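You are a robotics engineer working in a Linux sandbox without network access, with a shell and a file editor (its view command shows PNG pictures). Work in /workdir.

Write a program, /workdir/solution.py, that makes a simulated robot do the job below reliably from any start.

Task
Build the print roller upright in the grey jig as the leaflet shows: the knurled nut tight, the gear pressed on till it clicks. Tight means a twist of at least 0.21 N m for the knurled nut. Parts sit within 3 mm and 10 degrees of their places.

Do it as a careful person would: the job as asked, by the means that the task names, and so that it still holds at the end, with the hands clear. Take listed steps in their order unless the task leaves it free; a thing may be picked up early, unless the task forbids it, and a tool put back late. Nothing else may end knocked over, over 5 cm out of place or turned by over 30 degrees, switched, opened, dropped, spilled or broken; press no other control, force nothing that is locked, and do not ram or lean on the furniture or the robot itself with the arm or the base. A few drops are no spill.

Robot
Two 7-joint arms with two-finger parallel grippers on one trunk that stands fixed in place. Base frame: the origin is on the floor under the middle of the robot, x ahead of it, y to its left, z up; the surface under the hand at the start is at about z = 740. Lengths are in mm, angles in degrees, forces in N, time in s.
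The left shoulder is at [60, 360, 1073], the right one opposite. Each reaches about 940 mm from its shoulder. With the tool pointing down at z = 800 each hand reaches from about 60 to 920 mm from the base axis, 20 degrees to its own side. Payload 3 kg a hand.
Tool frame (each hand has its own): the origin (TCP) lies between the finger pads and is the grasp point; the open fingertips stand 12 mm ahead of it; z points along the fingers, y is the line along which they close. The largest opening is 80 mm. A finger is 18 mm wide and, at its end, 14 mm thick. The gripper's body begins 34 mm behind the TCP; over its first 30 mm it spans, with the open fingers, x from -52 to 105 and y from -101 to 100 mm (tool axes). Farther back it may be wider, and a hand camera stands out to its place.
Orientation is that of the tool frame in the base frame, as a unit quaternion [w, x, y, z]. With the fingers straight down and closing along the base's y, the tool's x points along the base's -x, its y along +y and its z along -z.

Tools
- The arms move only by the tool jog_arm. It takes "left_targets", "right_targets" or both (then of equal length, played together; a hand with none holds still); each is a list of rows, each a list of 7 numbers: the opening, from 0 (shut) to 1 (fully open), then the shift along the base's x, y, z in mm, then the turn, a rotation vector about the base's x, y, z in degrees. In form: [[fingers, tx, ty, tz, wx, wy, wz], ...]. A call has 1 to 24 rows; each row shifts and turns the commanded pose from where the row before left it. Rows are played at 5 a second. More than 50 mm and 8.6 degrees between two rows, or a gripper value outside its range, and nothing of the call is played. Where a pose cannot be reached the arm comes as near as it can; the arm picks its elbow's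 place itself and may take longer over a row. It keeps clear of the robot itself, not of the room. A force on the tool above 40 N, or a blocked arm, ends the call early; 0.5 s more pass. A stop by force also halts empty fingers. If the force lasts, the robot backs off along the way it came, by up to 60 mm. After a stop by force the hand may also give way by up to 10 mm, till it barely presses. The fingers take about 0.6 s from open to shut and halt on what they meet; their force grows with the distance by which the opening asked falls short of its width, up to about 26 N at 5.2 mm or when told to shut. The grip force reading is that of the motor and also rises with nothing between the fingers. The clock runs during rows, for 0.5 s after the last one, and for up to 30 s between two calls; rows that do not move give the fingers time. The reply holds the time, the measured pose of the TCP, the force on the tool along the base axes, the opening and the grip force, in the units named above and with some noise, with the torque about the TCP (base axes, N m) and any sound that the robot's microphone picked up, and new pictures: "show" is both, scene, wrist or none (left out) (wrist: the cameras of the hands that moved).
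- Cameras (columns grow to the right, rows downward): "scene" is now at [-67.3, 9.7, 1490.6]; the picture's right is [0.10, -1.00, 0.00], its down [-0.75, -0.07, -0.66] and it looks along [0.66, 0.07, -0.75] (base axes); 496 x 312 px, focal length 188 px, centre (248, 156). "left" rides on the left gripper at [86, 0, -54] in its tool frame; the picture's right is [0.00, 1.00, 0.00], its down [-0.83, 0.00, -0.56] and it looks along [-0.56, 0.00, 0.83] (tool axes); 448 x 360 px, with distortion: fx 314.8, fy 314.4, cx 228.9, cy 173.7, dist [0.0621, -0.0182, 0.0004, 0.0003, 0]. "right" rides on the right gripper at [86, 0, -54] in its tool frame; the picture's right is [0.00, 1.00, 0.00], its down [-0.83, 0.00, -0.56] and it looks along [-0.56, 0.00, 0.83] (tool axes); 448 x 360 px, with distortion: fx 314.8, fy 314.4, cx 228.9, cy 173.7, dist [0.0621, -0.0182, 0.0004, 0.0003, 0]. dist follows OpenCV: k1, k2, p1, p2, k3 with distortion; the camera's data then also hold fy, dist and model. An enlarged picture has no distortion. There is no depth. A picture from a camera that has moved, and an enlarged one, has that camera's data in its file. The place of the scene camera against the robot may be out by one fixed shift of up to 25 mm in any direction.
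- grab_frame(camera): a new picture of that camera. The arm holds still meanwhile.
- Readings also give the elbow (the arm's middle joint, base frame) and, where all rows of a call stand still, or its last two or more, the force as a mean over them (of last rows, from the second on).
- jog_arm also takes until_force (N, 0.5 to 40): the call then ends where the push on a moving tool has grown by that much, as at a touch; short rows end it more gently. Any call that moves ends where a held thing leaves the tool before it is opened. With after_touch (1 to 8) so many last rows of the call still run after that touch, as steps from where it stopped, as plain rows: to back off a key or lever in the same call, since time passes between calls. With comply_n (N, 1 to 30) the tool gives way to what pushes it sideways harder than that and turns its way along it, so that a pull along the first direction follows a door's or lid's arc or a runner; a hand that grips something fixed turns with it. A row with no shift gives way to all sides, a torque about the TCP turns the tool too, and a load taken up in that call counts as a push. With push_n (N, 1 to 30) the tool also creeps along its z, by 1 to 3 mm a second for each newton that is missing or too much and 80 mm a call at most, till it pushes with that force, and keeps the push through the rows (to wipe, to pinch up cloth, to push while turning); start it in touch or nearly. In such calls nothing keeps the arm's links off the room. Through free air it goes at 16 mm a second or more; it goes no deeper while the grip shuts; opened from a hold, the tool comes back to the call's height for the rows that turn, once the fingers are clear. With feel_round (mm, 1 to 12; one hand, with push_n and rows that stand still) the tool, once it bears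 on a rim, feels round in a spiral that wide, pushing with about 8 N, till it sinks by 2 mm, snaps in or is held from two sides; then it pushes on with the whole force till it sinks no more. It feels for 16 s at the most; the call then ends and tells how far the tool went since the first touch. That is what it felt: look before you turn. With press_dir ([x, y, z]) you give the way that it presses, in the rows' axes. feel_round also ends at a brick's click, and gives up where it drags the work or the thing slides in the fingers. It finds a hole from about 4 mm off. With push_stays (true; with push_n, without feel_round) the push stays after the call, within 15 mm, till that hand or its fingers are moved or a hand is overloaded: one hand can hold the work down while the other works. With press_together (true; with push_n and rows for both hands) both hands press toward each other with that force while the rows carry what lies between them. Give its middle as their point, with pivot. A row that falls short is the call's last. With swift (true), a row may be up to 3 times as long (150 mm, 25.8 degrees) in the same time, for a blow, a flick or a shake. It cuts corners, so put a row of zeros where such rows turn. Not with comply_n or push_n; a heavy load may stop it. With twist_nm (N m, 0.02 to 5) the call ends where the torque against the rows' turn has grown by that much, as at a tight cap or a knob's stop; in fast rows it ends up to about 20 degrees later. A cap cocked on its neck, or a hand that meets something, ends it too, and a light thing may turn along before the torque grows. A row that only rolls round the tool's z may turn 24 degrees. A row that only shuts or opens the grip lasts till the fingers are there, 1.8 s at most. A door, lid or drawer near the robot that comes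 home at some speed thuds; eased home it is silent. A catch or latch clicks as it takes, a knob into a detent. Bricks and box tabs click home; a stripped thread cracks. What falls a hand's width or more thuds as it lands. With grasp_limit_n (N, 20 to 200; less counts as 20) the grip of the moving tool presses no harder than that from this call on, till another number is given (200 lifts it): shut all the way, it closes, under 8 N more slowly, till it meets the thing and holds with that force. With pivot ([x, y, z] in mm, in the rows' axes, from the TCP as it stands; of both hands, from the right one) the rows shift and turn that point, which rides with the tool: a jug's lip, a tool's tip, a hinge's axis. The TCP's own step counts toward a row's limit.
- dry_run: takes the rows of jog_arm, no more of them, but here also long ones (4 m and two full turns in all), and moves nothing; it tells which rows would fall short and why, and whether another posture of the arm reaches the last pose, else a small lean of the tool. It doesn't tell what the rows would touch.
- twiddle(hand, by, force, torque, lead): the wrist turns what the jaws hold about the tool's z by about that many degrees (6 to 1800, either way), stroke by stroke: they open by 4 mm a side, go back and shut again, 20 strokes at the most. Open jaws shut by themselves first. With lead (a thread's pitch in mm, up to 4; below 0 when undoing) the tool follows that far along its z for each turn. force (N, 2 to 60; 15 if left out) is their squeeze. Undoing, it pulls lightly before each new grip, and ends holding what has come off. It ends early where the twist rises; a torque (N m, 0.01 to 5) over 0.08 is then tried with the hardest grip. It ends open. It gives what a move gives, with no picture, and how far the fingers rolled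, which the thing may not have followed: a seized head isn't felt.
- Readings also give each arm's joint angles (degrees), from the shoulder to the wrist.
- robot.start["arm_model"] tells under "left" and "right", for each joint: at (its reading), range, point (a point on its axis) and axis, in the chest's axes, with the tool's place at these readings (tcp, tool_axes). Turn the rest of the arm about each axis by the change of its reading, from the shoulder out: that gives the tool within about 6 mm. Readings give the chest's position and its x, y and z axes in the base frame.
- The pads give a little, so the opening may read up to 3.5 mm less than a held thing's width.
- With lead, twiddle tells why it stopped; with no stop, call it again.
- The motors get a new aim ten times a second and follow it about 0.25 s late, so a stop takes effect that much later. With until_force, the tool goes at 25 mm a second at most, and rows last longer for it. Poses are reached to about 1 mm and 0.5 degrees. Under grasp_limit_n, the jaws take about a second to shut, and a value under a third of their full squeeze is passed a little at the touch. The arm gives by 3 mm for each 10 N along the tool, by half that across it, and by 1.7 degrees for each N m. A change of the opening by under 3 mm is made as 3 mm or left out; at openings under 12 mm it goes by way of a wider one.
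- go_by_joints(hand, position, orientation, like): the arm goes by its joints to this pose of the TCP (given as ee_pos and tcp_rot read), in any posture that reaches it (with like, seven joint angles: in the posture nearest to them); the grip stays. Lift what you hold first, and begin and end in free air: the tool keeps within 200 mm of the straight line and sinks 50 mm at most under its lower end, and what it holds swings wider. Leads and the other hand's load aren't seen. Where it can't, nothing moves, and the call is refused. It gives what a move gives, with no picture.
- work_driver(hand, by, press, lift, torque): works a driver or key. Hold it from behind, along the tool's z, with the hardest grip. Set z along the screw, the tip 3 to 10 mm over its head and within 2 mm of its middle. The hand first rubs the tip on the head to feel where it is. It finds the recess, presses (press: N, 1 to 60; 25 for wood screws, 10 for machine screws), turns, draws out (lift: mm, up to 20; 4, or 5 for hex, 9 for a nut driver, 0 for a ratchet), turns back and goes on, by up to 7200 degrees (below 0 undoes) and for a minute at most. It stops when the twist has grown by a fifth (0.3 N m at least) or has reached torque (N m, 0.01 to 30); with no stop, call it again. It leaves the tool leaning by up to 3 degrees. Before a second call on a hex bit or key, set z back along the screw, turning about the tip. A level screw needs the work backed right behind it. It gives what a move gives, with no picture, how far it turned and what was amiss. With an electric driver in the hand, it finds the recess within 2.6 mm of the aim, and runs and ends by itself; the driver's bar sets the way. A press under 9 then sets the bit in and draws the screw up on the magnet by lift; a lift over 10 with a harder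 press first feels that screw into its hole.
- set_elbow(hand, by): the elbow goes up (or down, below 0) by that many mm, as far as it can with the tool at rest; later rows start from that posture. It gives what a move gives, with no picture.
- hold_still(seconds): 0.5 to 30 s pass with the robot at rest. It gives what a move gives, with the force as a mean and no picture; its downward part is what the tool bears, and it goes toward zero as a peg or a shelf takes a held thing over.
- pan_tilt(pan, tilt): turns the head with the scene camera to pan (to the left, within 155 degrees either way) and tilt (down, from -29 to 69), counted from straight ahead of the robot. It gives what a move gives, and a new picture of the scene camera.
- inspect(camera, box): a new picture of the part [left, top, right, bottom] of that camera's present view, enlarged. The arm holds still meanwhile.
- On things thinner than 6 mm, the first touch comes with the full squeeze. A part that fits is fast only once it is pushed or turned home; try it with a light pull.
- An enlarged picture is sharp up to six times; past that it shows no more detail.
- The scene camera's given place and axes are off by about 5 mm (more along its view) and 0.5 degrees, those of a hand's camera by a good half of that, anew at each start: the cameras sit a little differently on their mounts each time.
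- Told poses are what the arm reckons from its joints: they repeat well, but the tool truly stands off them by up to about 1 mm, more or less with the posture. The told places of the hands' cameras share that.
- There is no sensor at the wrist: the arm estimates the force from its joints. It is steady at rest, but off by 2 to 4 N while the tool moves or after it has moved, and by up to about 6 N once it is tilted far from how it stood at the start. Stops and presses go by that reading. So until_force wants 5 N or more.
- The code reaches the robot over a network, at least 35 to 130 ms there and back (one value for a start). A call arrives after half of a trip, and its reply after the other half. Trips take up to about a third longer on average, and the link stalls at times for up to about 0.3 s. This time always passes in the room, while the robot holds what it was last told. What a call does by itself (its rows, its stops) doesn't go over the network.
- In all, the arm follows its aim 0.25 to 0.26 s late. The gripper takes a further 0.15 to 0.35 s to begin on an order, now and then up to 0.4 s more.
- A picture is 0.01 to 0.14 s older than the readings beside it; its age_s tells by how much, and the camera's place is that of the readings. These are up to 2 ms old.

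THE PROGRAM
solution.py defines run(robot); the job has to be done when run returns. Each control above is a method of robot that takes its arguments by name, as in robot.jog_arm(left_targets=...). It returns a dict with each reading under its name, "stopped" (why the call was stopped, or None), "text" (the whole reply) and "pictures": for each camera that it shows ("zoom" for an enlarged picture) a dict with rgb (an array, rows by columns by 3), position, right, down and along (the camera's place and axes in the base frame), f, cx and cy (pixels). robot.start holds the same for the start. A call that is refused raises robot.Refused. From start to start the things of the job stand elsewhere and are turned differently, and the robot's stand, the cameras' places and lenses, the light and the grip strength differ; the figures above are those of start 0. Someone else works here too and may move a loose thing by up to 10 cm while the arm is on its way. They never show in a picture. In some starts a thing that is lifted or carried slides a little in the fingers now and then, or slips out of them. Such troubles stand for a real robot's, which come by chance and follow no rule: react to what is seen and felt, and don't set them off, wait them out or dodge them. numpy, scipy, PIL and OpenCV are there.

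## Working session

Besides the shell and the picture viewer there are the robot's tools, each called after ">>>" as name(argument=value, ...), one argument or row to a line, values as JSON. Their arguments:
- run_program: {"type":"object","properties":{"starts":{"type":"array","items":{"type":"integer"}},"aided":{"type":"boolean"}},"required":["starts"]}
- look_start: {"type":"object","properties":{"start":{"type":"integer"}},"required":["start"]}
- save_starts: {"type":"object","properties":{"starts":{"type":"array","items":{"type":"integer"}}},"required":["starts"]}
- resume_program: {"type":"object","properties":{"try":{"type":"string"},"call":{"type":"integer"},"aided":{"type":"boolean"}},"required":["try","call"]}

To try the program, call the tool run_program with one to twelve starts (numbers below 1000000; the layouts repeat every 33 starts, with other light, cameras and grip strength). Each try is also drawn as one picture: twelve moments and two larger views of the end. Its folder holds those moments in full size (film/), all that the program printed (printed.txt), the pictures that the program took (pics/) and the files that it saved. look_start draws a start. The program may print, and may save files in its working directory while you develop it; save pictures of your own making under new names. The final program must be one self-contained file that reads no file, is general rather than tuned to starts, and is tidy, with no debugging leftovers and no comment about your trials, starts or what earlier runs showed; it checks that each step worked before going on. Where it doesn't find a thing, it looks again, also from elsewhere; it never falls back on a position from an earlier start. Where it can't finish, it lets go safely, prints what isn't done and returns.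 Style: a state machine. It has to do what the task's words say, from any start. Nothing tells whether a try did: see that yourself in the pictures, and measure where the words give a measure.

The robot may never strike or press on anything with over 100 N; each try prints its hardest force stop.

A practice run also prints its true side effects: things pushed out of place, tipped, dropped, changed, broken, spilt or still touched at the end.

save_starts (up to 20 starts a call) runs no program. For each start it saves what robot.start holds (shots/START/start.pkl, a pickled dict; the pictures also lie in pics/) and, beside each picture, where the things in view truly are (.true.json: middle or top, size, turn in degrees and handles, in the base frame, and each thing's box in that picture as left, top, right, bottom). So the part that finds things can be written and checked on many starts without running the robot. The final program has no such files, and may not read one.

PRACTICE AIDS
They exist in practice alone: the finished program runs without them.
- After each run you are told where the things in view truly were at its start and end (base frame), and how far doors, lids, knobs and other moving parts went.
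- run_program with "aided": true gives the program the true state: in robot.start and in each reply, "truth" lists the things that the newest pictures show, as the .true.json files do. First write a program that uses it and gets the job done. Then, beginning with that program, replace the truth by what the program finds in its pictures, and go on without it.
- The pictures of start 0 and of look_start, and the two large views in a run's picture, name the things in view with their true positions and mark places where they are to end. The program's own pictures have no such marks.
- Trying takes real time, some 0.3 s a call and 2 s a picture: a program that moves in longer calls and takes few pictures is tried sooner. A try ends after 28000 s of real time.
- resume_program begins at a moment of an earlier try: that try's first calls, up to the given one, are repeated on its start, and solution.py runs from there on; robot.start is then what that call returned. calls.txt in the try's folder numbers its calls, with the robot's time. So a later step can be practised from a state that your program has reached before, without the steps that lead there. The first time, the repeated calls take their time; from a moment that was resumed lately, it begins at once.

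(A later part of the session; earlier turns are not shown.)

```bash
cd /workdir && cat src/e_body.py src/f_arm.py
```

```text
# ---------------------------------------------------------------- the shape and the kinematics of an arm

def lean(toward, degrees):
    """Tool axes with the camera on the side `toward`, and the fingers leaning that way from straight down."""
    return turn(Z, toward) @ turn(Y, -degrees) @ turn(X, 180)


def shell(low, high, padding):
    """Points (x, y, z, padding) all over the surface of a box."""
    points = grid(*(np.linspace(a, b, 2 + int((b - a) / 14)) for a, b in zip(low, high)), padding)
    return points[((points[:, :3] == low) | (points[:, :3] == high)).any(1)]


@cache
def hand_points(opening):
    finger = np.concatenate([shell((-9, opening / 2, -10), (9, opening / 2 + 15, 12), 2),
                             shell((-10, opening / 2 + 8, -34), (10, opening / 2 + 26, -22), 2)])
    return np.concatenate([finger, finger * [1, -1, 1, 1],
                           shell((-18, -101, -95), (18, 101, -34), 5),      # body
                           shell((-52, -18, -82), (-28, 18, -48), 5),       # box on its back
                           shell((30, -16, -90), (110, 16, -54), 5),        # camera
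                           grid(0, (-75, 75), -125, 30),                    # fittings behind the body
                           grid(0, 0, (-105, -140, -175, -210, -245), 55)])  # wrist


def gaps(solids, points):
    """How far each point (x, y, z, padding) is from the nearest solid, up to 30 mm."""
    flat = points.reshape(-1, 4)
    nearest = np.full(len(flat), 30.0)
    for frame, half, rounding in solids:
        top = frame[2, 3] + abs(frame[2, :3]) @ half + norm(frame[2, :2]) * rounding
        near = np.flatnonzero(flat[:, 2] - flat[:, 3] < top + 30)
        over = np.maximum(abs(apply(inv(frame), flat[near, :3])) - half, 0)
        gap = np.hypot(np.maximum(np.hypot(over[:, 0], over[:, 1]) - rounding, 0), over[:, 2])
        nearest[near] = np.minimum(nearest[near], gap - flat[near, 3])
    return nearest.reshape(points.shape[:-1])


def padded(frames, points):
    """Points (x, y, z, padding) of each of several frames, in the base's axes."""
    moved = apply(frames, points[:, :3])
    return np.concatenate([moved, np.broadcast_to(points[:, 3:], moved.shape[:-1] + (1,))], axis=-1)


def reached(postures):
    return ~np.isnan(postures[..., 0])


class Chain:
    """The joints of an arm. Its methods take many postures at once."""

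    SEEDS = np.array([(0, 10, 0, 110, forearm, 60, wrist)
                      for forearm, wrist in ((0, -160), (0, -50), (0, 60), (-130, 0), (130, -90))], float)

    def __init__(self, model, chest):
        self.at = np.array(model["at"])
        self.low, self.high = np.array(model["range"]).T + [[4], [-4]]
        self.points = apply(chest, np.array(model["point"]))
        self.axes = unit(np.array(model["axis"])) @ chest[:3, :3].T
        self.tool = chest @ pose(model["tcp"], Rotation.from_matrix(np.transpose(model["tool_axes"])).as_matrix())

    def forward(self, postures):
        """The tool's frames, and a point on each joint's axis and its direction."""
        frames, points, axes = pose(np.zeros((len(postures), 3))), [], []
        for point, axis, angles in zip(self.points, self.axes, (postures - self.at).T):
            points.append(apply(frames, point))
            axes.append(frames[:, :3, :3] @ axis)
            spin = turn(axis, angles[:, None])
            frames = frames @ pose(point - spin @ point, spin)
        return frames @ self.tool, np.stack(points, axis=1), np.stack(axes, axis=1)

    def solve(self, goals, postures, high_elbow=True):
        """Postures that reach the goals, found from the given ones; nan where there is none."""
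        weights = np.array([1, 1, 1, 5, 5, 5])
        for zeal in np.r_[np.ones(30), np.linspace(1, 0, 10), np.zeros(10)] if high_elbow else np.zeros(20):
            tools, points, axes = self.forward(postures)
            misses = step_between(tools, goals) * weights
            rates = np.concatenate([np.radians(np.cross(axes, tools[:, None, :3, 3] - points)), axes], -1) * weights
            rates *= ((postures > self.low) & (postures < self.high))[..., None]
            wish = 0.5 * (postures.clip(self.low + 25, self.high - 25) - postures)
            wish[:, :3] += 2 * np.radians(np.cross(axes, points[:, 3:4] - points))[:, :3, 2]
            rest = misses - np.einsum("nj,njk->nk", zeal * wish, rates)
            damped = np.swapaxes(rates, 1, 2) @ rates + 0.02 * np.eye(6)
            change = zeal * wish + (rates @ np.linalg.solve(damped, rest[..., None]))[..., 0]
            change *= 20 / np.maximum(abs(change).max(1, keepdims=True), 20)
            postures = (postures + change).clip(self.low, self.high)
        return np.where(norm(misses, axis=1, keepdims=True) < 0.3, postures, np.nan)

    def postures(self, goals):
        """For each goal the least twisted posture that reaches it; nan where there is none."""
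        found = self.solve(np.repeat(goals, len(self.SEEDS), axis=0), np.tile(self.SEEDS, (len(goals), 1)))
        found = found.reshape(len(goals), len(self.SEEDS), 7)
        twist = np.nan_to_num(abs(found[..., [0, 2, 4]]).sum(-1), nan=np.inf)
        return found[np.arange(len(goals)), twist.argmin(1)]

    def links(self, postures):
        """Balls (x, y, z, radius) around the elbow, the forearm and the wrist's joint."""
        _, points, axes = self.forward(postures)
        elbow, wrist = points[:, 3], points[:, 4]
        centres = [elbow + share * (wrist - elbow) + side * axes[:, joint]
                   for share, joint in ((0, 3), (0.3, 3), (0.6, 5), (0.8, 5), (1, 5)) for side in (-55, 55)]
        return np.insert(np.stack(centres, axis=1), 3, 70.0, axis=-1)


# ---------------------------------------------------------------- an arm at work

OPEN = 80           # the widest opening
HOVER = 70          # how far over a grasp the hand arrives and leaves
MARGIN = 12         # kept from everything while travelling


class Trouble(Exception):
    """A step did not work."""


class Arm:
    def __init__(self, robot, side, rest):
        self.robot, self.side, self.rest = robot, side, rest
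        chest = pose(robot.start["chest position"], np.transpose(robot.start["chest axes"]))
        self.chain = Chain(robot.start["arm_model"][side], chest)
        self.picture = robot.start["pictures"][side]
        self.mount = true_mount(self.picture)       # the camera's frame on the tool, once it is known
        self.opening = OPEN
        self.load = None        # the held thing, with its frame on the tool
        self.heard = ""
        self.read(robot.start)

    def read(self, reply):
        """Takes the readings from a reply, and notices when the load is gone."""
        w, *xyz = reply[f"{self.side}_tcp_rot"]
        self.tool = pose(reply[f"{self.side}_ee_pos"], Rotation.from_quat([*xyz, w]).as_matrix())
        self.posture = np.array(reply[f"{self.side}_joint angles"], float)
        self.width = reply[f"{self.side}_width"]
        self.heard += str(reply.get("heard") or "")
        if self.load and ("left the tool" in (reply["stopped"] or "") or self.width < self.load.kind.width - 6):
            name, self.load = self.load.kind.name, None
            raise Trouble(f"the {name} slipped out of the fingers")
        return reply

    # seeing

    def camera(self):
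        return self.tool @ (CAMERA_MOUNT if self.mount is None else self.mount)

    def look(self):
        self.read(self.robot.hold_still(seconds=0.7))
        self.picture = self.robot.grab_frame(camera=self.side)["pictures"][self.side]
        if self.mount is None and self.opening == OPEN:
            self.mount = true_mount(self.picture)
        return View(self.picture, self.camera())

    def look_closely(self, place, radius):
        """An enlarged view of what lies around a place."""
        self.read(self.robot.hold_still(seconds=0.7))
        view = View(self.picture, self.camera())
        half = radius * view.focal[0] / view.depth(place) * view.size / view.size[1]
        corners = (view.project(place) + [-half, half]).clip(0, view.size)
        reply = self.robot.inspect(camera=self.side, box=[int(value) for value in corners.flat])
        return View(reply["pictures"]["zoom"], self.camera())

    # moving

    def jog(self, steps, **options):
        """Plays steps as rows. Returns whether a touch that was asked for ended them."""
        rows = np.insert(np.asarray(steps, float), 0, self.opening / OPEN, axis=1)
        for some in np.array_split(rows, -(-len(rows) // 24)):
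            stopped = self.read(self.robot.jog_arm(**{f"{self.side}_targets": some.tolist()}, **options))["stopped"]
            if stopped and not options:
                raise Trouble(f"the {self.side} arm was stopped: {stopped}")
            if stopped:
                return True
        return False

    def glide(self, goal, pace=20, **options):
        """Goes straight to a frame, by `pace` mm a row. Returns whether a touch ended the move."""
        step = step_between(self.tool, goal)
        count = 1 + int(max(norm(step[:3]) / pace, norm(step[3:]) / 4))
        return self.jog(np.tile(step / count, (count, 1)), **options)

    def feel(self, goal, force=8):
        """Goes gently toward a frame until it touches something. Returns by how many mm it fell short."""
        short = np.inf
        while True:         # a touch counts once it is felt twice at the same place
            touched = self.glide(goal, pace=3.5, until_force=force)
            short, before = norm(step_between(self.tool, goal)[:3]), short
            if not touched or short < 2.5 or short > before - 1.5:
                return short

    def rise(self, height):
        if self.tool[2, 3] < height:
            self.glide(shifted(self.tool, Z * (height - self.tool[2, 3])))

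    def set_fingers(self, opening):
        self.opening, self.load = opening, None
        self.jog(np.zeros((4, 6)))

    def grip(self, thing):
        self.set_fingers(0)
        if not -4.5 < self.width - thing.kind.width < 6:
            raise Trouble(f"the fingers closed to {self.width:.0f} mm, not on the {thing.kind.name}")
        frame = inv(self.tool) @ thing.frame
        square_to_pads = turn(unit(np.cross(Y, frame[:3, 2])), np.degrees(np.arcsin(frame[1, 2])))
        self.load = Thing(thing.kind, pose(frame[:3, 3], square_to_pads @ frame[:3, :3]))

    # planning

    def solids(self):
        """The arm as an obstacle for the other one."""
        balls = [*self.chain.links(self.posture[None])[0], (*apply(self.tool, -110 * Z), 130)]
        return [solid for *centre, radius in balls for solid in placed(pose(centre), [drum(2 * radius, -radius, radius)])]

    def rate(self, tools, opening, solids, lift=HOVER):
        """How well the hand can come down by `lift` to each of some frames: 0 with ease, -inf not at all."""
        room = np.min([gaps(solids, padded(shifted(tools, Z * lift * share), hand_points(opening))).min(1)
                       for share in (0, 0.3, 0.65, 1)], axis=0)
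        marks, free = np.full(len(tools), -np.inf), np.flatnonzero(room > 0)
        high = self.chain.postures(shifted(tools[free], Z * lift))
        free, high = free[reached(high)], high[reached(high)]
        low = self.chain.solve(tools[free], high, high_elbow=False)
        free, ends = free[reached(low)], np.stack([high, low])[:, reached(low)]
        slack = np.minimum(ends - self.chain.low, self.chain.high - ends).min((0, 2))
        elbow, wrist = ends[..., [3, 5]].min(0).T
        elbow_room = np.min([gaps(solids, self.chain.links(end)).min(1) for end in ends], axis=0)
        wants = (np.array([[8], [25], [50], [20], [15]]) - [room[free], elbow_room, elbow, wrist, slack]).clip(0)
        marks[free] = np.where(elbow_room > MARGIN, [-0.2, -0.02, -0.02, -0.02, -0.04] @ wants ** 2, -np.inf)
        return marks

    def room(self, postures, solids):
        """How far the arm and its load are from the nearest solid in each posture."""
        points = [hand_points(self.load.kind.width if self.load else self.opening)]
        for frame, half, rounding in self.load.solids if self.load else ():
            corner = half + [rounding, rounding, 0]
            points.append(padded(frame, shell(-corner, corner, 2)))
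        hand = padded(self.chain.forward(postures)[0], np.concatenate(points))
        return gaps(solids, np.concatenate([hand, self.chain.links(postures)], axis=1)).min(1)

    def route(self, goal, solids):
        """Postures from here to the goal between which the joints can go straight, clear of the solids."""
        end = self.chain.postures(goal[None])[0]
        if not reached(end):
            raise Trouble(f"the {self.side} hand can't reach its goal")
        nodes = []
        for frame, posture in ((self.tool, self.posture), (goal, end)):
            inward = unit((self.chain.points[0] - frame[:3, 3]) * [1, 1, 0])
            detours = grid((0, 80, 160, 250), (0, 70, 180), (0, 120))[1:] @ [Z, inward, -Y]
            vias = self.chain.solve(shifted(frame, detours), np.tile(posture, (len(detours), 1)))
            vias = np.vstack([posture, vias[reached(vias)]])
            nodes.append([tuple(posture), *map(tuple, vias[self.room(vias, solids) > MARGIN])])

        @cache
        def clear(start, stop):
            postures = np.linspace(start, stop, 2 + int(abs(np.subtract(stop, start)).max()))
            room, places = self.room(postures, solids), self.chain.forward(postures)[0][:, :3, 3]
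            swing = norm(places - np.linspace(places[0], places[-1], len(places)), axis=1).max()
            dip = places[[0, -1], 2].min() - places[:, 2].min()
            return swing < 180 and dip < 40 and (room > np.linspace(*room[[0, -1]].clip(max=MARGIN), len(room)) - 2).all()

        routes = [(nodes[0][0], first, second, nodes[1][0]) for first, second in itertools.product(*nodes)]
        for route in sorted(routes, key=lambda route: norm(np.diff(route, axis=0)[:, :6], axis=1).sum()):
            if all(map(clear, route, route[1:])):
                return np.array(list(dict.fromkeys(route)))
        raise Trouble(f"the {self.side} hand finds no clear way")

    def swing(self, posture):
        """Goes to a posture by the joints; in two halves if the robot finds no way for the whole."""
        tool = self.chain.forward(posture[None])[0][0]
        *xyz, w = Rotation.from_matrix(tool[:3, :3]).as_quat()
        try:
            reply = self.read(self.robot.go_by_joints(hand=self.side, position=tool[:3, 3].tolist(),
                                                      orientation=[w, *xyz], like=posture.tolist()))
        except self.robot.Refused:
            if abs(posture - self.posture).max() < 40:
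                raise
            self.swing((self.posture + posture) / 2)
            return self.swing(posture)
        if reply["stopped"] or norm(step_between(self.tool, tool)) > 8:
            raise Trouble(f"the {self.side} arm didn't get to its goal: {reply['stopped']}")

    def travel(self, goal, solids):
        """Goes to a frame on a planned way."""
        for posture in self.route(goal, solids)[1:]:
            self.swing(posture)
```

```bash
cd /workdir && sed -n 1,260p src/g_job.py
```

```text
# ---------------------------------------------------------------- ways to hold the tool

SLANT = 40          # of the fingers that thread a part, so that the spindle passes in front of the palm
LEVEL = 5           # the tilt up to which a part lies flat and the right way up
HIGH = 1070         # a height at which the hands are over everything
INWARD = np.array([-1, -0.8, 0])        # toward the robot and away from the leaflet


def aimed_at(place, ways):
    """For each way (toward, slant, height) to hold the tool, its frame with a place in the middle of its picture."""
    tools = np.array([pose(Z * height, lean(toward, slant)) for toward, slant, height in ways])
    sights, eyes = (tools @ CAMERA_MOUNT)[:, :3, 2:].transpose(2, 0, 1)
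    return shifted(tools, place - eyes - sights * ((place - eyes) / sights[:, 2:])[:, 2:])


def opening_for(kind):
    return kind.width + (22 if kind is SPINDLE else 14)


def depth_below(axes, opening):
    """How far the hand and its padding reach below the TCP."""
    return (hand_points(opening) @ [*-axes[2, :3], 1]).max()


def over(thing, toward, slant, short=0.0, lift=0.0):
    """The tool's frame for a grasp of a part: at its middle, or with the fingertips just over what it lies on."""
    axes = lean(toward, slant)
    height = max(depth_below(axes, opening_for(thing.kind)) - thing.depth, 0) + lift
    return pose(thing.place + Z * height - turn(Z, toward) @ X * short, axes)


def landing(frame):
    """For a part with this frame on the tool: the slant at which it can be set down, and its tilt then."""
    upright = heading((-frame[2, 2], frame[0, 2]))
    return next((wrap(upright + tilt), abs(tilt)) for tilt in (0, 90, -90, 180) if -42 < wrap(upright + tilt) < 62)


def mounting_grasps(thing, side):
    """The grasps in which a thing can go straight onto the roller from a side, and what speaks against each."""
    kind, yaw = thing.kind, heading(thing.frame[:, 0])
    if kind is SPINDLE:
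        rolls = span(30, 2.5)
        tools = nudged(thing.frame, grid(0, 0, 0, 180 + rolls, 0, 0)) @ pose(-2 * Z)
        tools[:, 2, 3] = [max(tool[2, 3], TABLE + depth_below(tool, opening_for(kind))) for tool in tools]
        return tools, abs(rolls) / 1.5
    if kind in (NUT, GEAR):
        tools = [over(thing, yaw + toward, 0, lift=1.5) for toward in range(9, 360, 18)]
    else:
        tools = [over(thing, yaw + toward, SLANT, short=2) for toward in range(0, 360, kind.period or 15)]
    return np.array(tools), np.array([abs(wrap(heading(tool[:, 0]) - side)) / 60 for tool in tools])


def any_grasps(thing):
    """The grasps in which a part can be moved elsewhere and turned toward upright, and what speaks against each."""
    downhill = heading(thing.frame[:, 2])
    towards = [downhill + aside for aside in range(0, 360, 10)
               if abs(lean(downhill + aside, 0)[:, 1] @ thing.frame[:3, 2]) < 0.2]
    ways = [(0, 0, 1.5), (15, 0, 0.5), (28, 0, 0), (40, 2, 0), (45, thing.kind.height, 0)]      # slant, short, lift
    if thing.tilt > LEVEL:
        ways += [(0, 0, 9), (-15, 0, 6), (28, 0, 6), (-32, 0, 0), (-37, -5, 0), (53, 0, 0), (58, 5, 0)]
    ways = [(toward, *way) for toward in towards for way in ways]
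    tools = np.array([over(thing, *way) for way in ways])
    tilts = np.array([landing(frame)[1] for frame in inv(tools) @ thing.frame])
    return tools, np.abs(ways) @ [0, 0.02, 0.3, 0.1] + tilts / 10 + 15 * abs(tools[:, :3, 1] @ thing.frame[:3, 2])


def hooks(thing, opening):
    """The tool's frames with the edge of one fingertip in a part's hole."""
    return np.array([pose(apply(thing.frame, Z * (thing.kind.height - 3)), lean(toward, slant) @ turn(X, -side * roll))
                     @ pose((9, side * (opening / 2 + 7), -12))
                     for toward, slant, side, roll in grid(span(40, 10), (30, 36, 42), (1, -1), (0, 8))])


def best_pull(thing, tool, opening, solids, slack=0.0):
    """The most useful shift that the hand can make with a part on its fingertip."""
    rim = np.insert(circle(thing.kind.width, -thing.kind.height)[:, 0], 3, 2, axis=1)
    points = np.concatenate([padded(tool, hand_points(opening)), padded(thing.frame, rim)])
    ways, pulls = turn(Z, np.arange(180, 271, 15)[:, None]) @ X, [np.zeros(3)]
    for length in range(0, 101, 10):
        if len(ways):
            ways = ways[gaps(solids, padded(pose(length * ways), points)).min(1) > -slack]
            pulls += list(length * ways)
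    return max(pulls, key=INWARD.dot)


def squared(thing, frame):
    """A thing with the one of its look-alike frames whose x is nearest to that of another frame."""
    yaw, period = wrap(heading(frame[:, 0]) - heading(thing.frame[:, 0])), thing.kind.period
    return Thing(thing.kind, yawed(thing.frame, yaw - wrap(yaw, period) if period else yaw))


@dataclass
class Plan:
    thing: Thing
    arm: Arm
    tool: np.ndarray    # where the hand takes hold
    opening: float
    purpose: str        # "mount", "set aside" or "slide"
    mark: float         # how easy it is; -inf if it is impossible


def best_of(plans):
    return max(plans, key=lambda plan: plan.mark)


# ---------------------------------------------------------------- the state machine

class Job:
    """Each state is a method that does one step, checks it and returns the next state."""

    STATIONS = ((400, 320), (400, 0), (620, 0), (840, 0), (840, 300), (620, 320))
    MORE_STATIONS = ((510, 430), (330, 420), (330, 160), (330, -130), (510, -150), (730, -150), (900, 150), (680, 160))
    FEELING = ((0, 0, 0), (0, 0, 0), (0, 2, 0), (0, -2, 0), (2, 0, 0), (-2, 0, 0), (0, 0, 4), (0, 0, -4))   # x, y, yaw
    MOST_TROUBLES = 10

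    def __init__(self, robot):
        self.robot, self.bench = robot, Bench()
        self.left = Arm(robot, "left", pose((400, 280, 1100), lean(90, 0)))
        self.right = Arm(robot, "right", pose((400, -430, 1100), lean(180, 0)))
        self.arm = self.right       # the one at work
        self.plan = None
        self.tried = []             # the tool's frames of the plans that were begun
        self.thread_left = THREAD   # how far the nut has still to go down
        self.fastened = set()       # the kinds that were turned tight or clicked home

    def run(self):
        state, troubles = self.prepare, 0
        while state:
            try:
                state = state()
            except (Trouble, self.robot.Refused) as trouble:
                print(f"{state.__name__}: {trouble}")
                troubles += 1
                state = None if state == self.give_up else self.recover if troubles < self.MOST_TROUBLES else self.give_up
        left = [kind.name for kind in BUILD[self.bench.built:]]
        print(f"Not done: {', '.join(left)}" if left else "The print roller is built.")

    # moving and seeing

    def go(self, arm, goal):
        """Takes an arm to a frame, once the other one is out of its way."""
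        other = self.left if arm is self.right else self.right
        if self.arm is other:
            other.travel(other.rest, self.bench.solids() + arm.solids())
            self.arm = arm
        arm.travel(goal, self.bench.solids() + other.solids())

    def over_jig(self, height, back=0):
        """The tool's frame over the jig, slanted as it is to thread a part."""
        return self.bench.jig @ pose(Z * height, turn(Z, self.bench.toward)) @ pose(-X * back, lean(0, SLANT))

    def look_down_at(self, place):
        """A view from high up of a place on the table; None if the left hand can't get one."""
        ways = grid(range(0, 360, 45), (34, 20, 5), HIGH)
        tools = aimed_at((*place[:2], TABLE), ways)
        marks = self.left.rate(tools, OPEN, self.bench.solids(), lift=0) + 0.2 * ways[:, 1]
        marks -= 0.01 * norm(step_between(self.left.tool, tools)[:, 3:], axis=1)
        if marks.max() == -np.inf:
            return None
        self.go(self.left, tools[marks.argmax()])
        return self.left.look()

    def measure_load(self):
        """Sees how a part really sits between the fingers. Returns whether it was seen."""
        arm, kind = self.arm, self.arm.load.kind
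        view = arm.look()
        frame = arm.tool @ arm.load.frame
        for nudges in (grid(span(9, 1), span(1, 1), span(9, 1), 0, span(4, 4), 0),
                       grid(span(1, 0.5), span(1, 0.5), span(1, 1), 0, 0, span(8, 1) if kind.period else 0)):
            frame, _ = search([view], edges_in_view(view, kind, frame), frame, nudges, 0.8)
        spread = (3, 1, 3, 0.5, 3, 3 * bool(kind.period))
        frame, share = settle([view], edges_in_view(view, kind, frame), frame, spread, (1.2, 0.7, 0.5))
        if share > 0.7 * kind.proof:
            arm.load.frame = inv(arm.tool) @ frame
        return share > 0.7 * kind.proof

    def measure_spindle(self):
        """Sees with the other hand's camera how the held spindle stands to the socket. Returns whether it was seen."""
        left, right, jig = self.left, self.right, self.bench.jig
        solids, middle = self.bench.solids() + left.solids(), jig[:3, 3] + 75 * Z
        ways = grid((-90, -105, -120), (-25, -32), (1000, 1040, 1080))
        tools = aimed_at(middle, ways)
        right.travel(tools[np.argmax(right.rate(tools, OPEN, solids, lift=0) + ways @ [0.2, 0, -0.01])], solids)
        view = right.look_closely(middle, 110)
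        right.travel(right.rest, solids)
        seen, _ = search([view], JIG.outline, jig, grid(span(10, 0.5), 0, span(10, 0.5), 0, 0, 0), 0.8)
        seen, jig_share = settle([view], JIG.outline, seen, (2, 0, 2, 0, 0, 0), (1, 0.5))
        view.place = view.place + (jig - seen)[:3, 3]
        outline, frame = SPINDLE.outline @ turn(X, -90), left.tool @ left.load.frame
        frame, _ = search([view], outline, frame, grid(span(14, 1), 0, span(10, 1), 0, span(15, 0.75), 0), 1.0)
        frame, share = settle([view], outline, frame, (2, 0, 2, 0, 2, 0), (1.2, 0.7, 0.5))
        if min(share, jig_share) > 0.5:
            left.load.frame = inv(left.tool) @ frame
        return min(share, jig_share) > 0.5

    # planning

    def choice(self, thing, arm, tools, drawbacks, opening, purpose, solids):
        """The plan with the best of some frames of the tool. Those that were tried before count for less."""
        repeats = sum(norm(step_between(tried, tools), axis=1) < 20 for tried in self.tried)
        marks = arm.rate(tools, opening, solids) - drawbacks - 3 * repeats
        return Plan(thing, arm, tools[marks.argmax()], opening, purpose, marks.max())

    def to_mount(self, thing, without=(), built=None):
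        """The best way to take a thing straight to the roller."""
        return self.choice(thing, self.left, *mounting_grasps(thing, self.bench.toward), opening_for(thing.kind),
                           "mount", self.bench.solids([thing, *without], built))

    def to_move(self, thing, without=(), built=None):
        """The best way to get a part to a better place: in the fingers or, where that is hard, by sliding it."""
        solids, grasps = self.bench.solids([thing, *without], built), any_grasps(thing)
        plans = [self.choice(thing, arm, grasps[0], grasps[1] + bother, opening_for(thing.kind), "set aside", solids)
                 for arm, bother in ((self.left, 6), (self.right, 10))]
        for opening in (25, 45, 60, 75) if best_of(plans).mark < -16 else ():
            tools = hooks(thing, opening)
            gains = np.array([best_pull(thing, tool, opening, solids) @ INWARD for tool in tools])
            drawbacks = np.where(gains > 15, 24 - gains / 12, np.inf)
            plans.append(self.choice(thing, self.left, tools, drawbacks, opening, "slide", solids))
        return best_of(plans)

    def plans(self):
        """What might be taken next, in order of preference."""
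        bench, kind, planners = self.bench, BUILD[self.bench.built], (self.to_mount, self.to_move)
        parts = [thing for thing in bench.things if thing.kind in PARTS]
        early = [self.to_move(part) for part in parts if kind is SPINDLE and part.place[0] > bench.jig[0, 3] - 100]
        for plan in sorted(early, key=lambda plan: -plan.mark):     # first what the standing roller would shut in
            if all(plan.mark > planner(plan.thing, built=len(BUILD)).mark + 1 for planner in planners):
                yield plan
        ways = list(itertools.product(planners[:1] if kind is SPINDLE else planners, bench.of_kind(kind)))
        yield best_of(planner(thing) for planner, thing in ways)
        for planner, thing in ways:         # at last the neighbours that are in the hand's way
            plan = planner(thing, without=parts)
            hand = padded(plan.tool, hand_points(plan.opening))
            for other in parts:
                if plan.mark > -np.inf and other is not thing and gaps(other.solids, hand).min() <= 0:
                    yield self.to_move(other)

    def free_place(self):
        """The tool's frame that sets the held part down, as nearly upright as can be, where it is easy to take."""
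        arm, kind, solids = self.arm, self.arm.load.kind, self.bench.solids(built=len(BUILD))
        slant, tilt = landing(arm.load.frame)
        planner, easy = (self.to_move, -4 - tilt / 10) if tilt else (self.to_mount, -4)
        leans = np.array([pose(axes=lean(toward, slant)) for toward in range(0, 360, 15)])
        held = Thing(kind, leans[0] @ arm.load.frame)
        height = max(held.depth - held.place[2] + 1, depth_below(leans[0], opening_for(kind)))
        places = apply(self.bench.jig, grid(range(-390, -110, 25), range(-290, 130, 25), height - JIG.height))
        others = np.array([thing.place for thing in self.bench.things] + [self.bench.jig[:3, 3]])
        space = norm(places[:, None] - others, axis=-1).min(1)
        merit = np.minimum(space, 130) - 0.1 * norm(places - arm.tool[:3, 3], axis=1)
        for place in places[space > 70][np.argsort(-merit[space > 70])]:
            tools = shifted(leans, place)
            marks = arm.rate(tools, opening_for(kind), solids)
            marks -= 0.02 * norm(step_between(arm.tool, tools)[:, 3:], axis=1)
            for best in np.argsort(-marks)[:8 if tilt else 4]:
                thing = Thing(kind, tools[best] @ arm.load.frame)
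                if marks[best] > -np.inf and planner(thing, built=len(BUILD)).mark > easy:
                    return tools[best]
        raise Trouble(f"there is no free place for the {kind.name}")
```

```bash
cd /workdir && sed -n 260,520p src/g_job.py
```

```text
        raise Trouble(f"there is no free place for the {kind.name}")

    # the states

    def prepare(self):
        for arm in (self.left, self.right):
            arm.rise(HIGH)
        return self.survey

    def survey(self):
        """Looks over the whole table for the jig, the leaflet and the loose things."""
        bench, views = self.bench, []
        for stations in (self.STATIONS, self.MORE_STATIONS):
            views += filter(None, map(self.look_down_at, stations))
            jigs = (frame for view in reversed(views) for frame in find(TopView(view), JIG))
            bench.jig = next(jigs, None)
            bench.leaflet = None if bench.jig is None else find_leaflet(views, bench.jig)
            if bench.leaflet is not None:
                for view in views:
                    bench.notice(view)
                return self.locate_socket
        raise Trouble("the jig and the leaflet aren't both in sight")

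    def locate_socket(self):
        """Measures the socket where the camera will see the held parts, so that its errors cancel."""
        bench, sides = self.bench, (90, -90, 0)
        tools = np.array([bench.jig @ pose(45 * Z, lean(toward, SLANT)) @ pose(-30 * Z) for toward in sides])
        bench.toward = sides[np.argmax(self.left.rate(tools, OPEN, bench.solids(), lift=130) - [0, 0.3, 3])]
        for height in (110, 30):
            self.go(self.left, self.over_jig(height))
            frame, share = measure(self.left.look(), JIG, bench.jig)
            if share < 0.8 * JIG.proof:
                bench.leaflet = None
                raise Trouble("the jig isn't where it was seen")
            bench.jig = frame
        self.left.rise(bench.jig[2, 3] + 110)
        return self.choose

    def seek(self):
        """Looks for what is missing: where it was lost, and then everywhere."""
        stations = sorted(self.STATIONS + self.MORE_STATIONS, key=lambda place: norm(place - self.arm.tool[:2, 3]))
        for place in [self.arm.tool[:2, 3], *stations]:
            if view := self.look_down_at(place):
                self.bench.notice(view)
            if not self.bench.missing():
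                return self.choose
        print(f"Not found: {', '.join(kind.name for kind in self.bench.missing())}")
        return self.give_up

    def choose(self):
        if self.bench.built == len(BUILD):
            return self.withdraw
        if self.bench.missing():
            return self.seek
        self.plan = next((plan for plan in self.plans() if plan.mark > -np.inf), None)
        if self.plan is None:
            print(f"No hand can get at the {BUILD[self.bench.built].name}.")
            return self.give_up
        self.tried.append(self.plan.tool)
        return self.approach

    def approach(self):
        """Goes over the thing and sees that it and its neighbours still lie as planned."""
        plan, arm, bench, kind = self.plan, self.plan.arm, self.bench, self.plan.thing.kind
        self.go(arm, shifted(plan.tool, Z * HOVER))
        view = arm.look()
        frame, share = measure(view, kind, plan.thing.frame)
        bench.notice(view)
        bench.things = [thing for thing in bench.things
                        if thing.kind is not kind or norm(thing.place - plan.thing.place) > 20]
        if share < 0.9 * kind.proof:
            raise Trouble(f"the {kind.name} isn't where it was")
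        thing = squared(Thing(kind, frame), plan.thing.frame)
        bench.things.append(thing)
        plan.thing, plan.tool = thing, thing.frame @ inv(plan.thing.frame) @ plan.tool
        room = gaps(bench.solids([thing]), padded(plan.tool, hand_points(plan.opening))).min()
        if room < -1.5 or norm(step_between(arm.tool, plan.tool)[3:]) > 10:
            return self.choose
        arm.set_fingers(plan.opening)
        arm.glide(shifted(plan.tool, Z * 45))
        return self.slide if plan.purpose == "slide" else self.pick

    def slide(self):
        """Draws a part that can't be grasped toward the robot, with a fingertip in its hole."""
        arm, thing = self.arm, self.plan.thing
        if arm.feel(shifted(self.plan.tool, -7 * Z), force=6) > 13:
            raise Trouble(f"the fingertip doesn't get down to the {thing.kind.name}")
        pull = best_pull(thing, self.plan.tool, arm.opening, self.bench.solids([thing]), slack=1.5)
        arm.glide(shifted(arm.tool, pull), pace=4)
        thing.frame = shifted(thing.frame, pull)
        arm.rise(arm.tool[2, 3] + HOVER)
        arm.set_fingers(OPEN)
        self.bench.notice(arm.look())
        if norm(pull) < 10:
            raise Trouble(f"the {thing.kind.name} is hemmed in")
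        return self.choose

    def pick(self):
        plan, arm = self.plan, self.arm
        if arm.feel(plan.tool) > 3.5:
            raise Trouble(f"the fingers don't get down beside the {plan.thing.kind.name}")
        self.bench.things.remove(plan.thing)
        arm.grip(squared(plan.thing, plan.tool))
        arm.glide(shifted(plan.tool, Z * HOVER), pace=12)
        return self.mount if plan.purpose == "mount" else self.set_aside

    def set_aside(self):
        """Sets a part down on a free place, or the spindle back where it lay."""
        arm, kind = self.arm, self.arm.load.kind
        tool = self.plan.tool if kind is SPINDLE else self.free_place()
        frame = self.plan.thing.frame if kind is SPINDLE else tool @ arm.load.frame
        self.go(arm, shifted(tool, Z * HOVER))
        if kind is not SPINDLE and self.measure_load():
            tool = shifted(tool, (frame - tool @ arm.load.frame)[:3, 3].clip((-9, -9, 0), 9))
        if arm.feel(tool) > 12:
            raise Trouble(f"something lies where the {kind.name} was to go")
        self.bench.things.append(Thing(kind, frame))
        arm.set_fingers(opening_for(kind))
        arm.rise(tool[2, 3] + HOVER)
        arm.set_fingers(OPEN)
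        return self.choose

    def mount(self):
        """Lowers the spindle into its socket or a part onto the spindle, feeling around where it meets a rim."""
        arm, kind, tip = self.left, self.left.load.kind, self.bench.jig[2, 3] + TIP
        seat = self.bench.seat(self.bench.built)
        free = -FOOT if kind is SPINDLE else tip + kind.height - seat[2, 3]
        # It is lowered to `aim` mm over its seat, and is on its way home once it is within `enough`.
        aim, enough = {SPINDLE: (0, 5), NUT: (6, 14.5), GEAR: (0, 6)}.get(kind, (1.5, 6))
        arm.heard = ""
        for x, y, yaw in self.FEELING:
            self.go(arm, shifted(seat, Z * (free + 20)) @ inv(arm.load.frame))
            if not (self.measure_spindle() if kind is SPINDLE else self.measure_load()):
                raise Trouble(f"the {kind.name} doesn't sit well in the fingers")
            tool = shifted(yawed(seat, yaw) @ inv(arm.load.frame), (x, y, 0))
            barred = 0 if kind is SPINDLE else max(tip - 95 - tool[2, 3], 0)        # by the camera's bracket
            arm.glide(shifted(tool, Z * (free + 6)))
            if aim + arm.feel(shifted(tool, Z * (aim + barred))) < enough:
                break
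            arm.rise(tool[2, 3] + free + 20)
        else:
            raise Trouble(f"the {kind.name} doesn't go on")
        arm.set_fingers(OPEN)
        if kind is SPINDLE:
            arm.glide(arm.tool @ pose((20, 0, -50)))
        else:
            arm.rise(tip + 35)
        return self.inspect

    def around_nut(self, height=0):
        """The tool's frame with the fingers around the nut, which stands at some height over its seat."""
        return self.bench.seat(self.bench.built) @ pose(Z * (NUT.height + 2 + height), lean(0, 0))

    def screw_down(self):
        """Turns the nut until it meets the disc. Where it binds too early, it is turned back to find the thread."""
        arm = self.left
        self.go(arm, self.around_nut(50))
        arm.glide(self.around_nut(THREAD))
        for _ in range(12):
            arm.travel(self.around_nut(max(self.thread_left, 0)), solids=[])
            reply = arm.read(self.robot.twiddle(hand=arm.side, by=360, torque=0.2, lead=LEAD))
            self.thread_left -= LEAD * reply["fingers rolled"] / 360
            if self.thread_left < (4 if reply["stopped"] else -4):
                return self.tighten
            if reply["stopped"]:
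                arm.read(self.robot.twiddle(hand=arm.side, by=-180, lead=-LEAD))
                arm.set_fingers(OPEN)
                self.thread_left = min(self.thread_left + LEAD / 2, THREAD)
        raise Trouble("the nut binds on its thread")

    def tighten(self):
        """Turns the nut with the hardest grip against ever more twist, well beyond the twist that is asked for."""
        arm, held = self.left, []
        for twist in (0.25, 0.3, 0.3, 0.35, 0.35, 0.4):
            arm.set_fingers(opening_for(NUT))
            arm.travel(self.around_nut(), solids=[])
            arm.set_fingers(0)
            if arm.jog(np.tile([0, 0, 0, 0, 0, -2], (20, 1)), twist_nm=twist):
                held.append(twist)
        arm.glide(yawed(arm.tool, 4.5))     # the roller goes back to the middle of its play in the socket
        arm.set_fingers(OPEN)
        arm.rise(self.bench.jig[2, 3] + TIP + 35)
        if len(held) < 3:
            raise Trouble("the nut doesn't get tight")
        self.fastened.add(NUT)
        return self.inspect

    def press(self):
        """Presses the gear home with the fingertips, one on each side of the pin."""
        arm = self.left
        top = self.bench.seat(self.bench.built) @ pose(Z * (GEAR.height + 12), lean(0, 0))
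        self.go(arm, shifted(top, 30 * Z))
        arm.set_fingers(13)
        arm.glide(shifted(top, 8 * Z))
        for force in (22, 30, 36):
            if "snap" not in arm.heard:
                arm.glide(shifted(top, -Z * force), pace=1.5, until_force=force)
                arm.glide(shifted(top, 8 * Z))
        arm.glide(shifted(top, 30 * Z))
        arm.set_fingers(OPEN)
        if "snap" not in arm.heard:
            raise Trouble("the gear doesn't click")
        self.fastened.add(GEAR)
        return self.inspect

    def inspect(self):
        """Sees from above whether the thing of this step sits where it belongs."""
        kind = BUILD[self.bench.built]
        seat = shifted(self.bench.jig, COLLAR * Z) if kind is SPINDLE else self.bench.seat(self.bench.built)
        rim = circle(28) if kind is SPINDLE else kind.outline[norm(kind.outline[:, 0, :2], axis=1) > 12]
        self.go(self.left, self.over_jig(TIP + 35, back=20))
        view = self.left.look_closely(seat[:3, 3], 36)
        loose = kind in {NUT, GEAR} - self.fastened
        heights, yaws = (0, 3, 6, 9) if loose else 0, span(9, 1.5) if kind is GEAR else 0
        frame, _ = search([view], rim, seat, grid(span(2, 0.5), span(2, 0.5), heights, 0, 0, yaws), 0.6)
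        frame, share = settle([view], rim, frame, (1, 1, 2, 0, 0, 2 * (kind is GEAR)), (1, 0.6, 0.4))
        if share < 0.45 or (abs(frame - seat)[:3, 3] > (2.5, 2.5, 15 if loose else 4.5)).any():
            print(f"The {kind.name} isn't on the roller.")
        elif loose:
            return self.screw_down if kind is NUT else self.press
        else:
            self.bench.built += 1
        return self.choose

    def recover(self):
        """Gets the hand clear after a trouble, and goes on from what it then holds and sees."""
        arm, bench = self.arm, self.bench
        if bench.leaflet is None:
            return self.prepare
        at_roller = norm((arm.tool - bench.jig)[:2, 3]) < 40
        arm.rise(bench.jig[2, 3] + TIP + 45 if at_roller else TABLE + 20 + HOVER)
        if arm.load:
            return self.set_aside
        arm.set_fingers(OPEN)
        return self.inspect if at_roller and bench.built < len(BUILD) else self.choose

    def give_up(self):
        """Sets down what is held and takes the hands away."""
        if self.arm.load:
            self.set_aside()
        return self.withdraw()

    def withdraw(self):
        self.go(self.arm, self.arm.rest)


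def run(robot):
    Job(robot).run()
```

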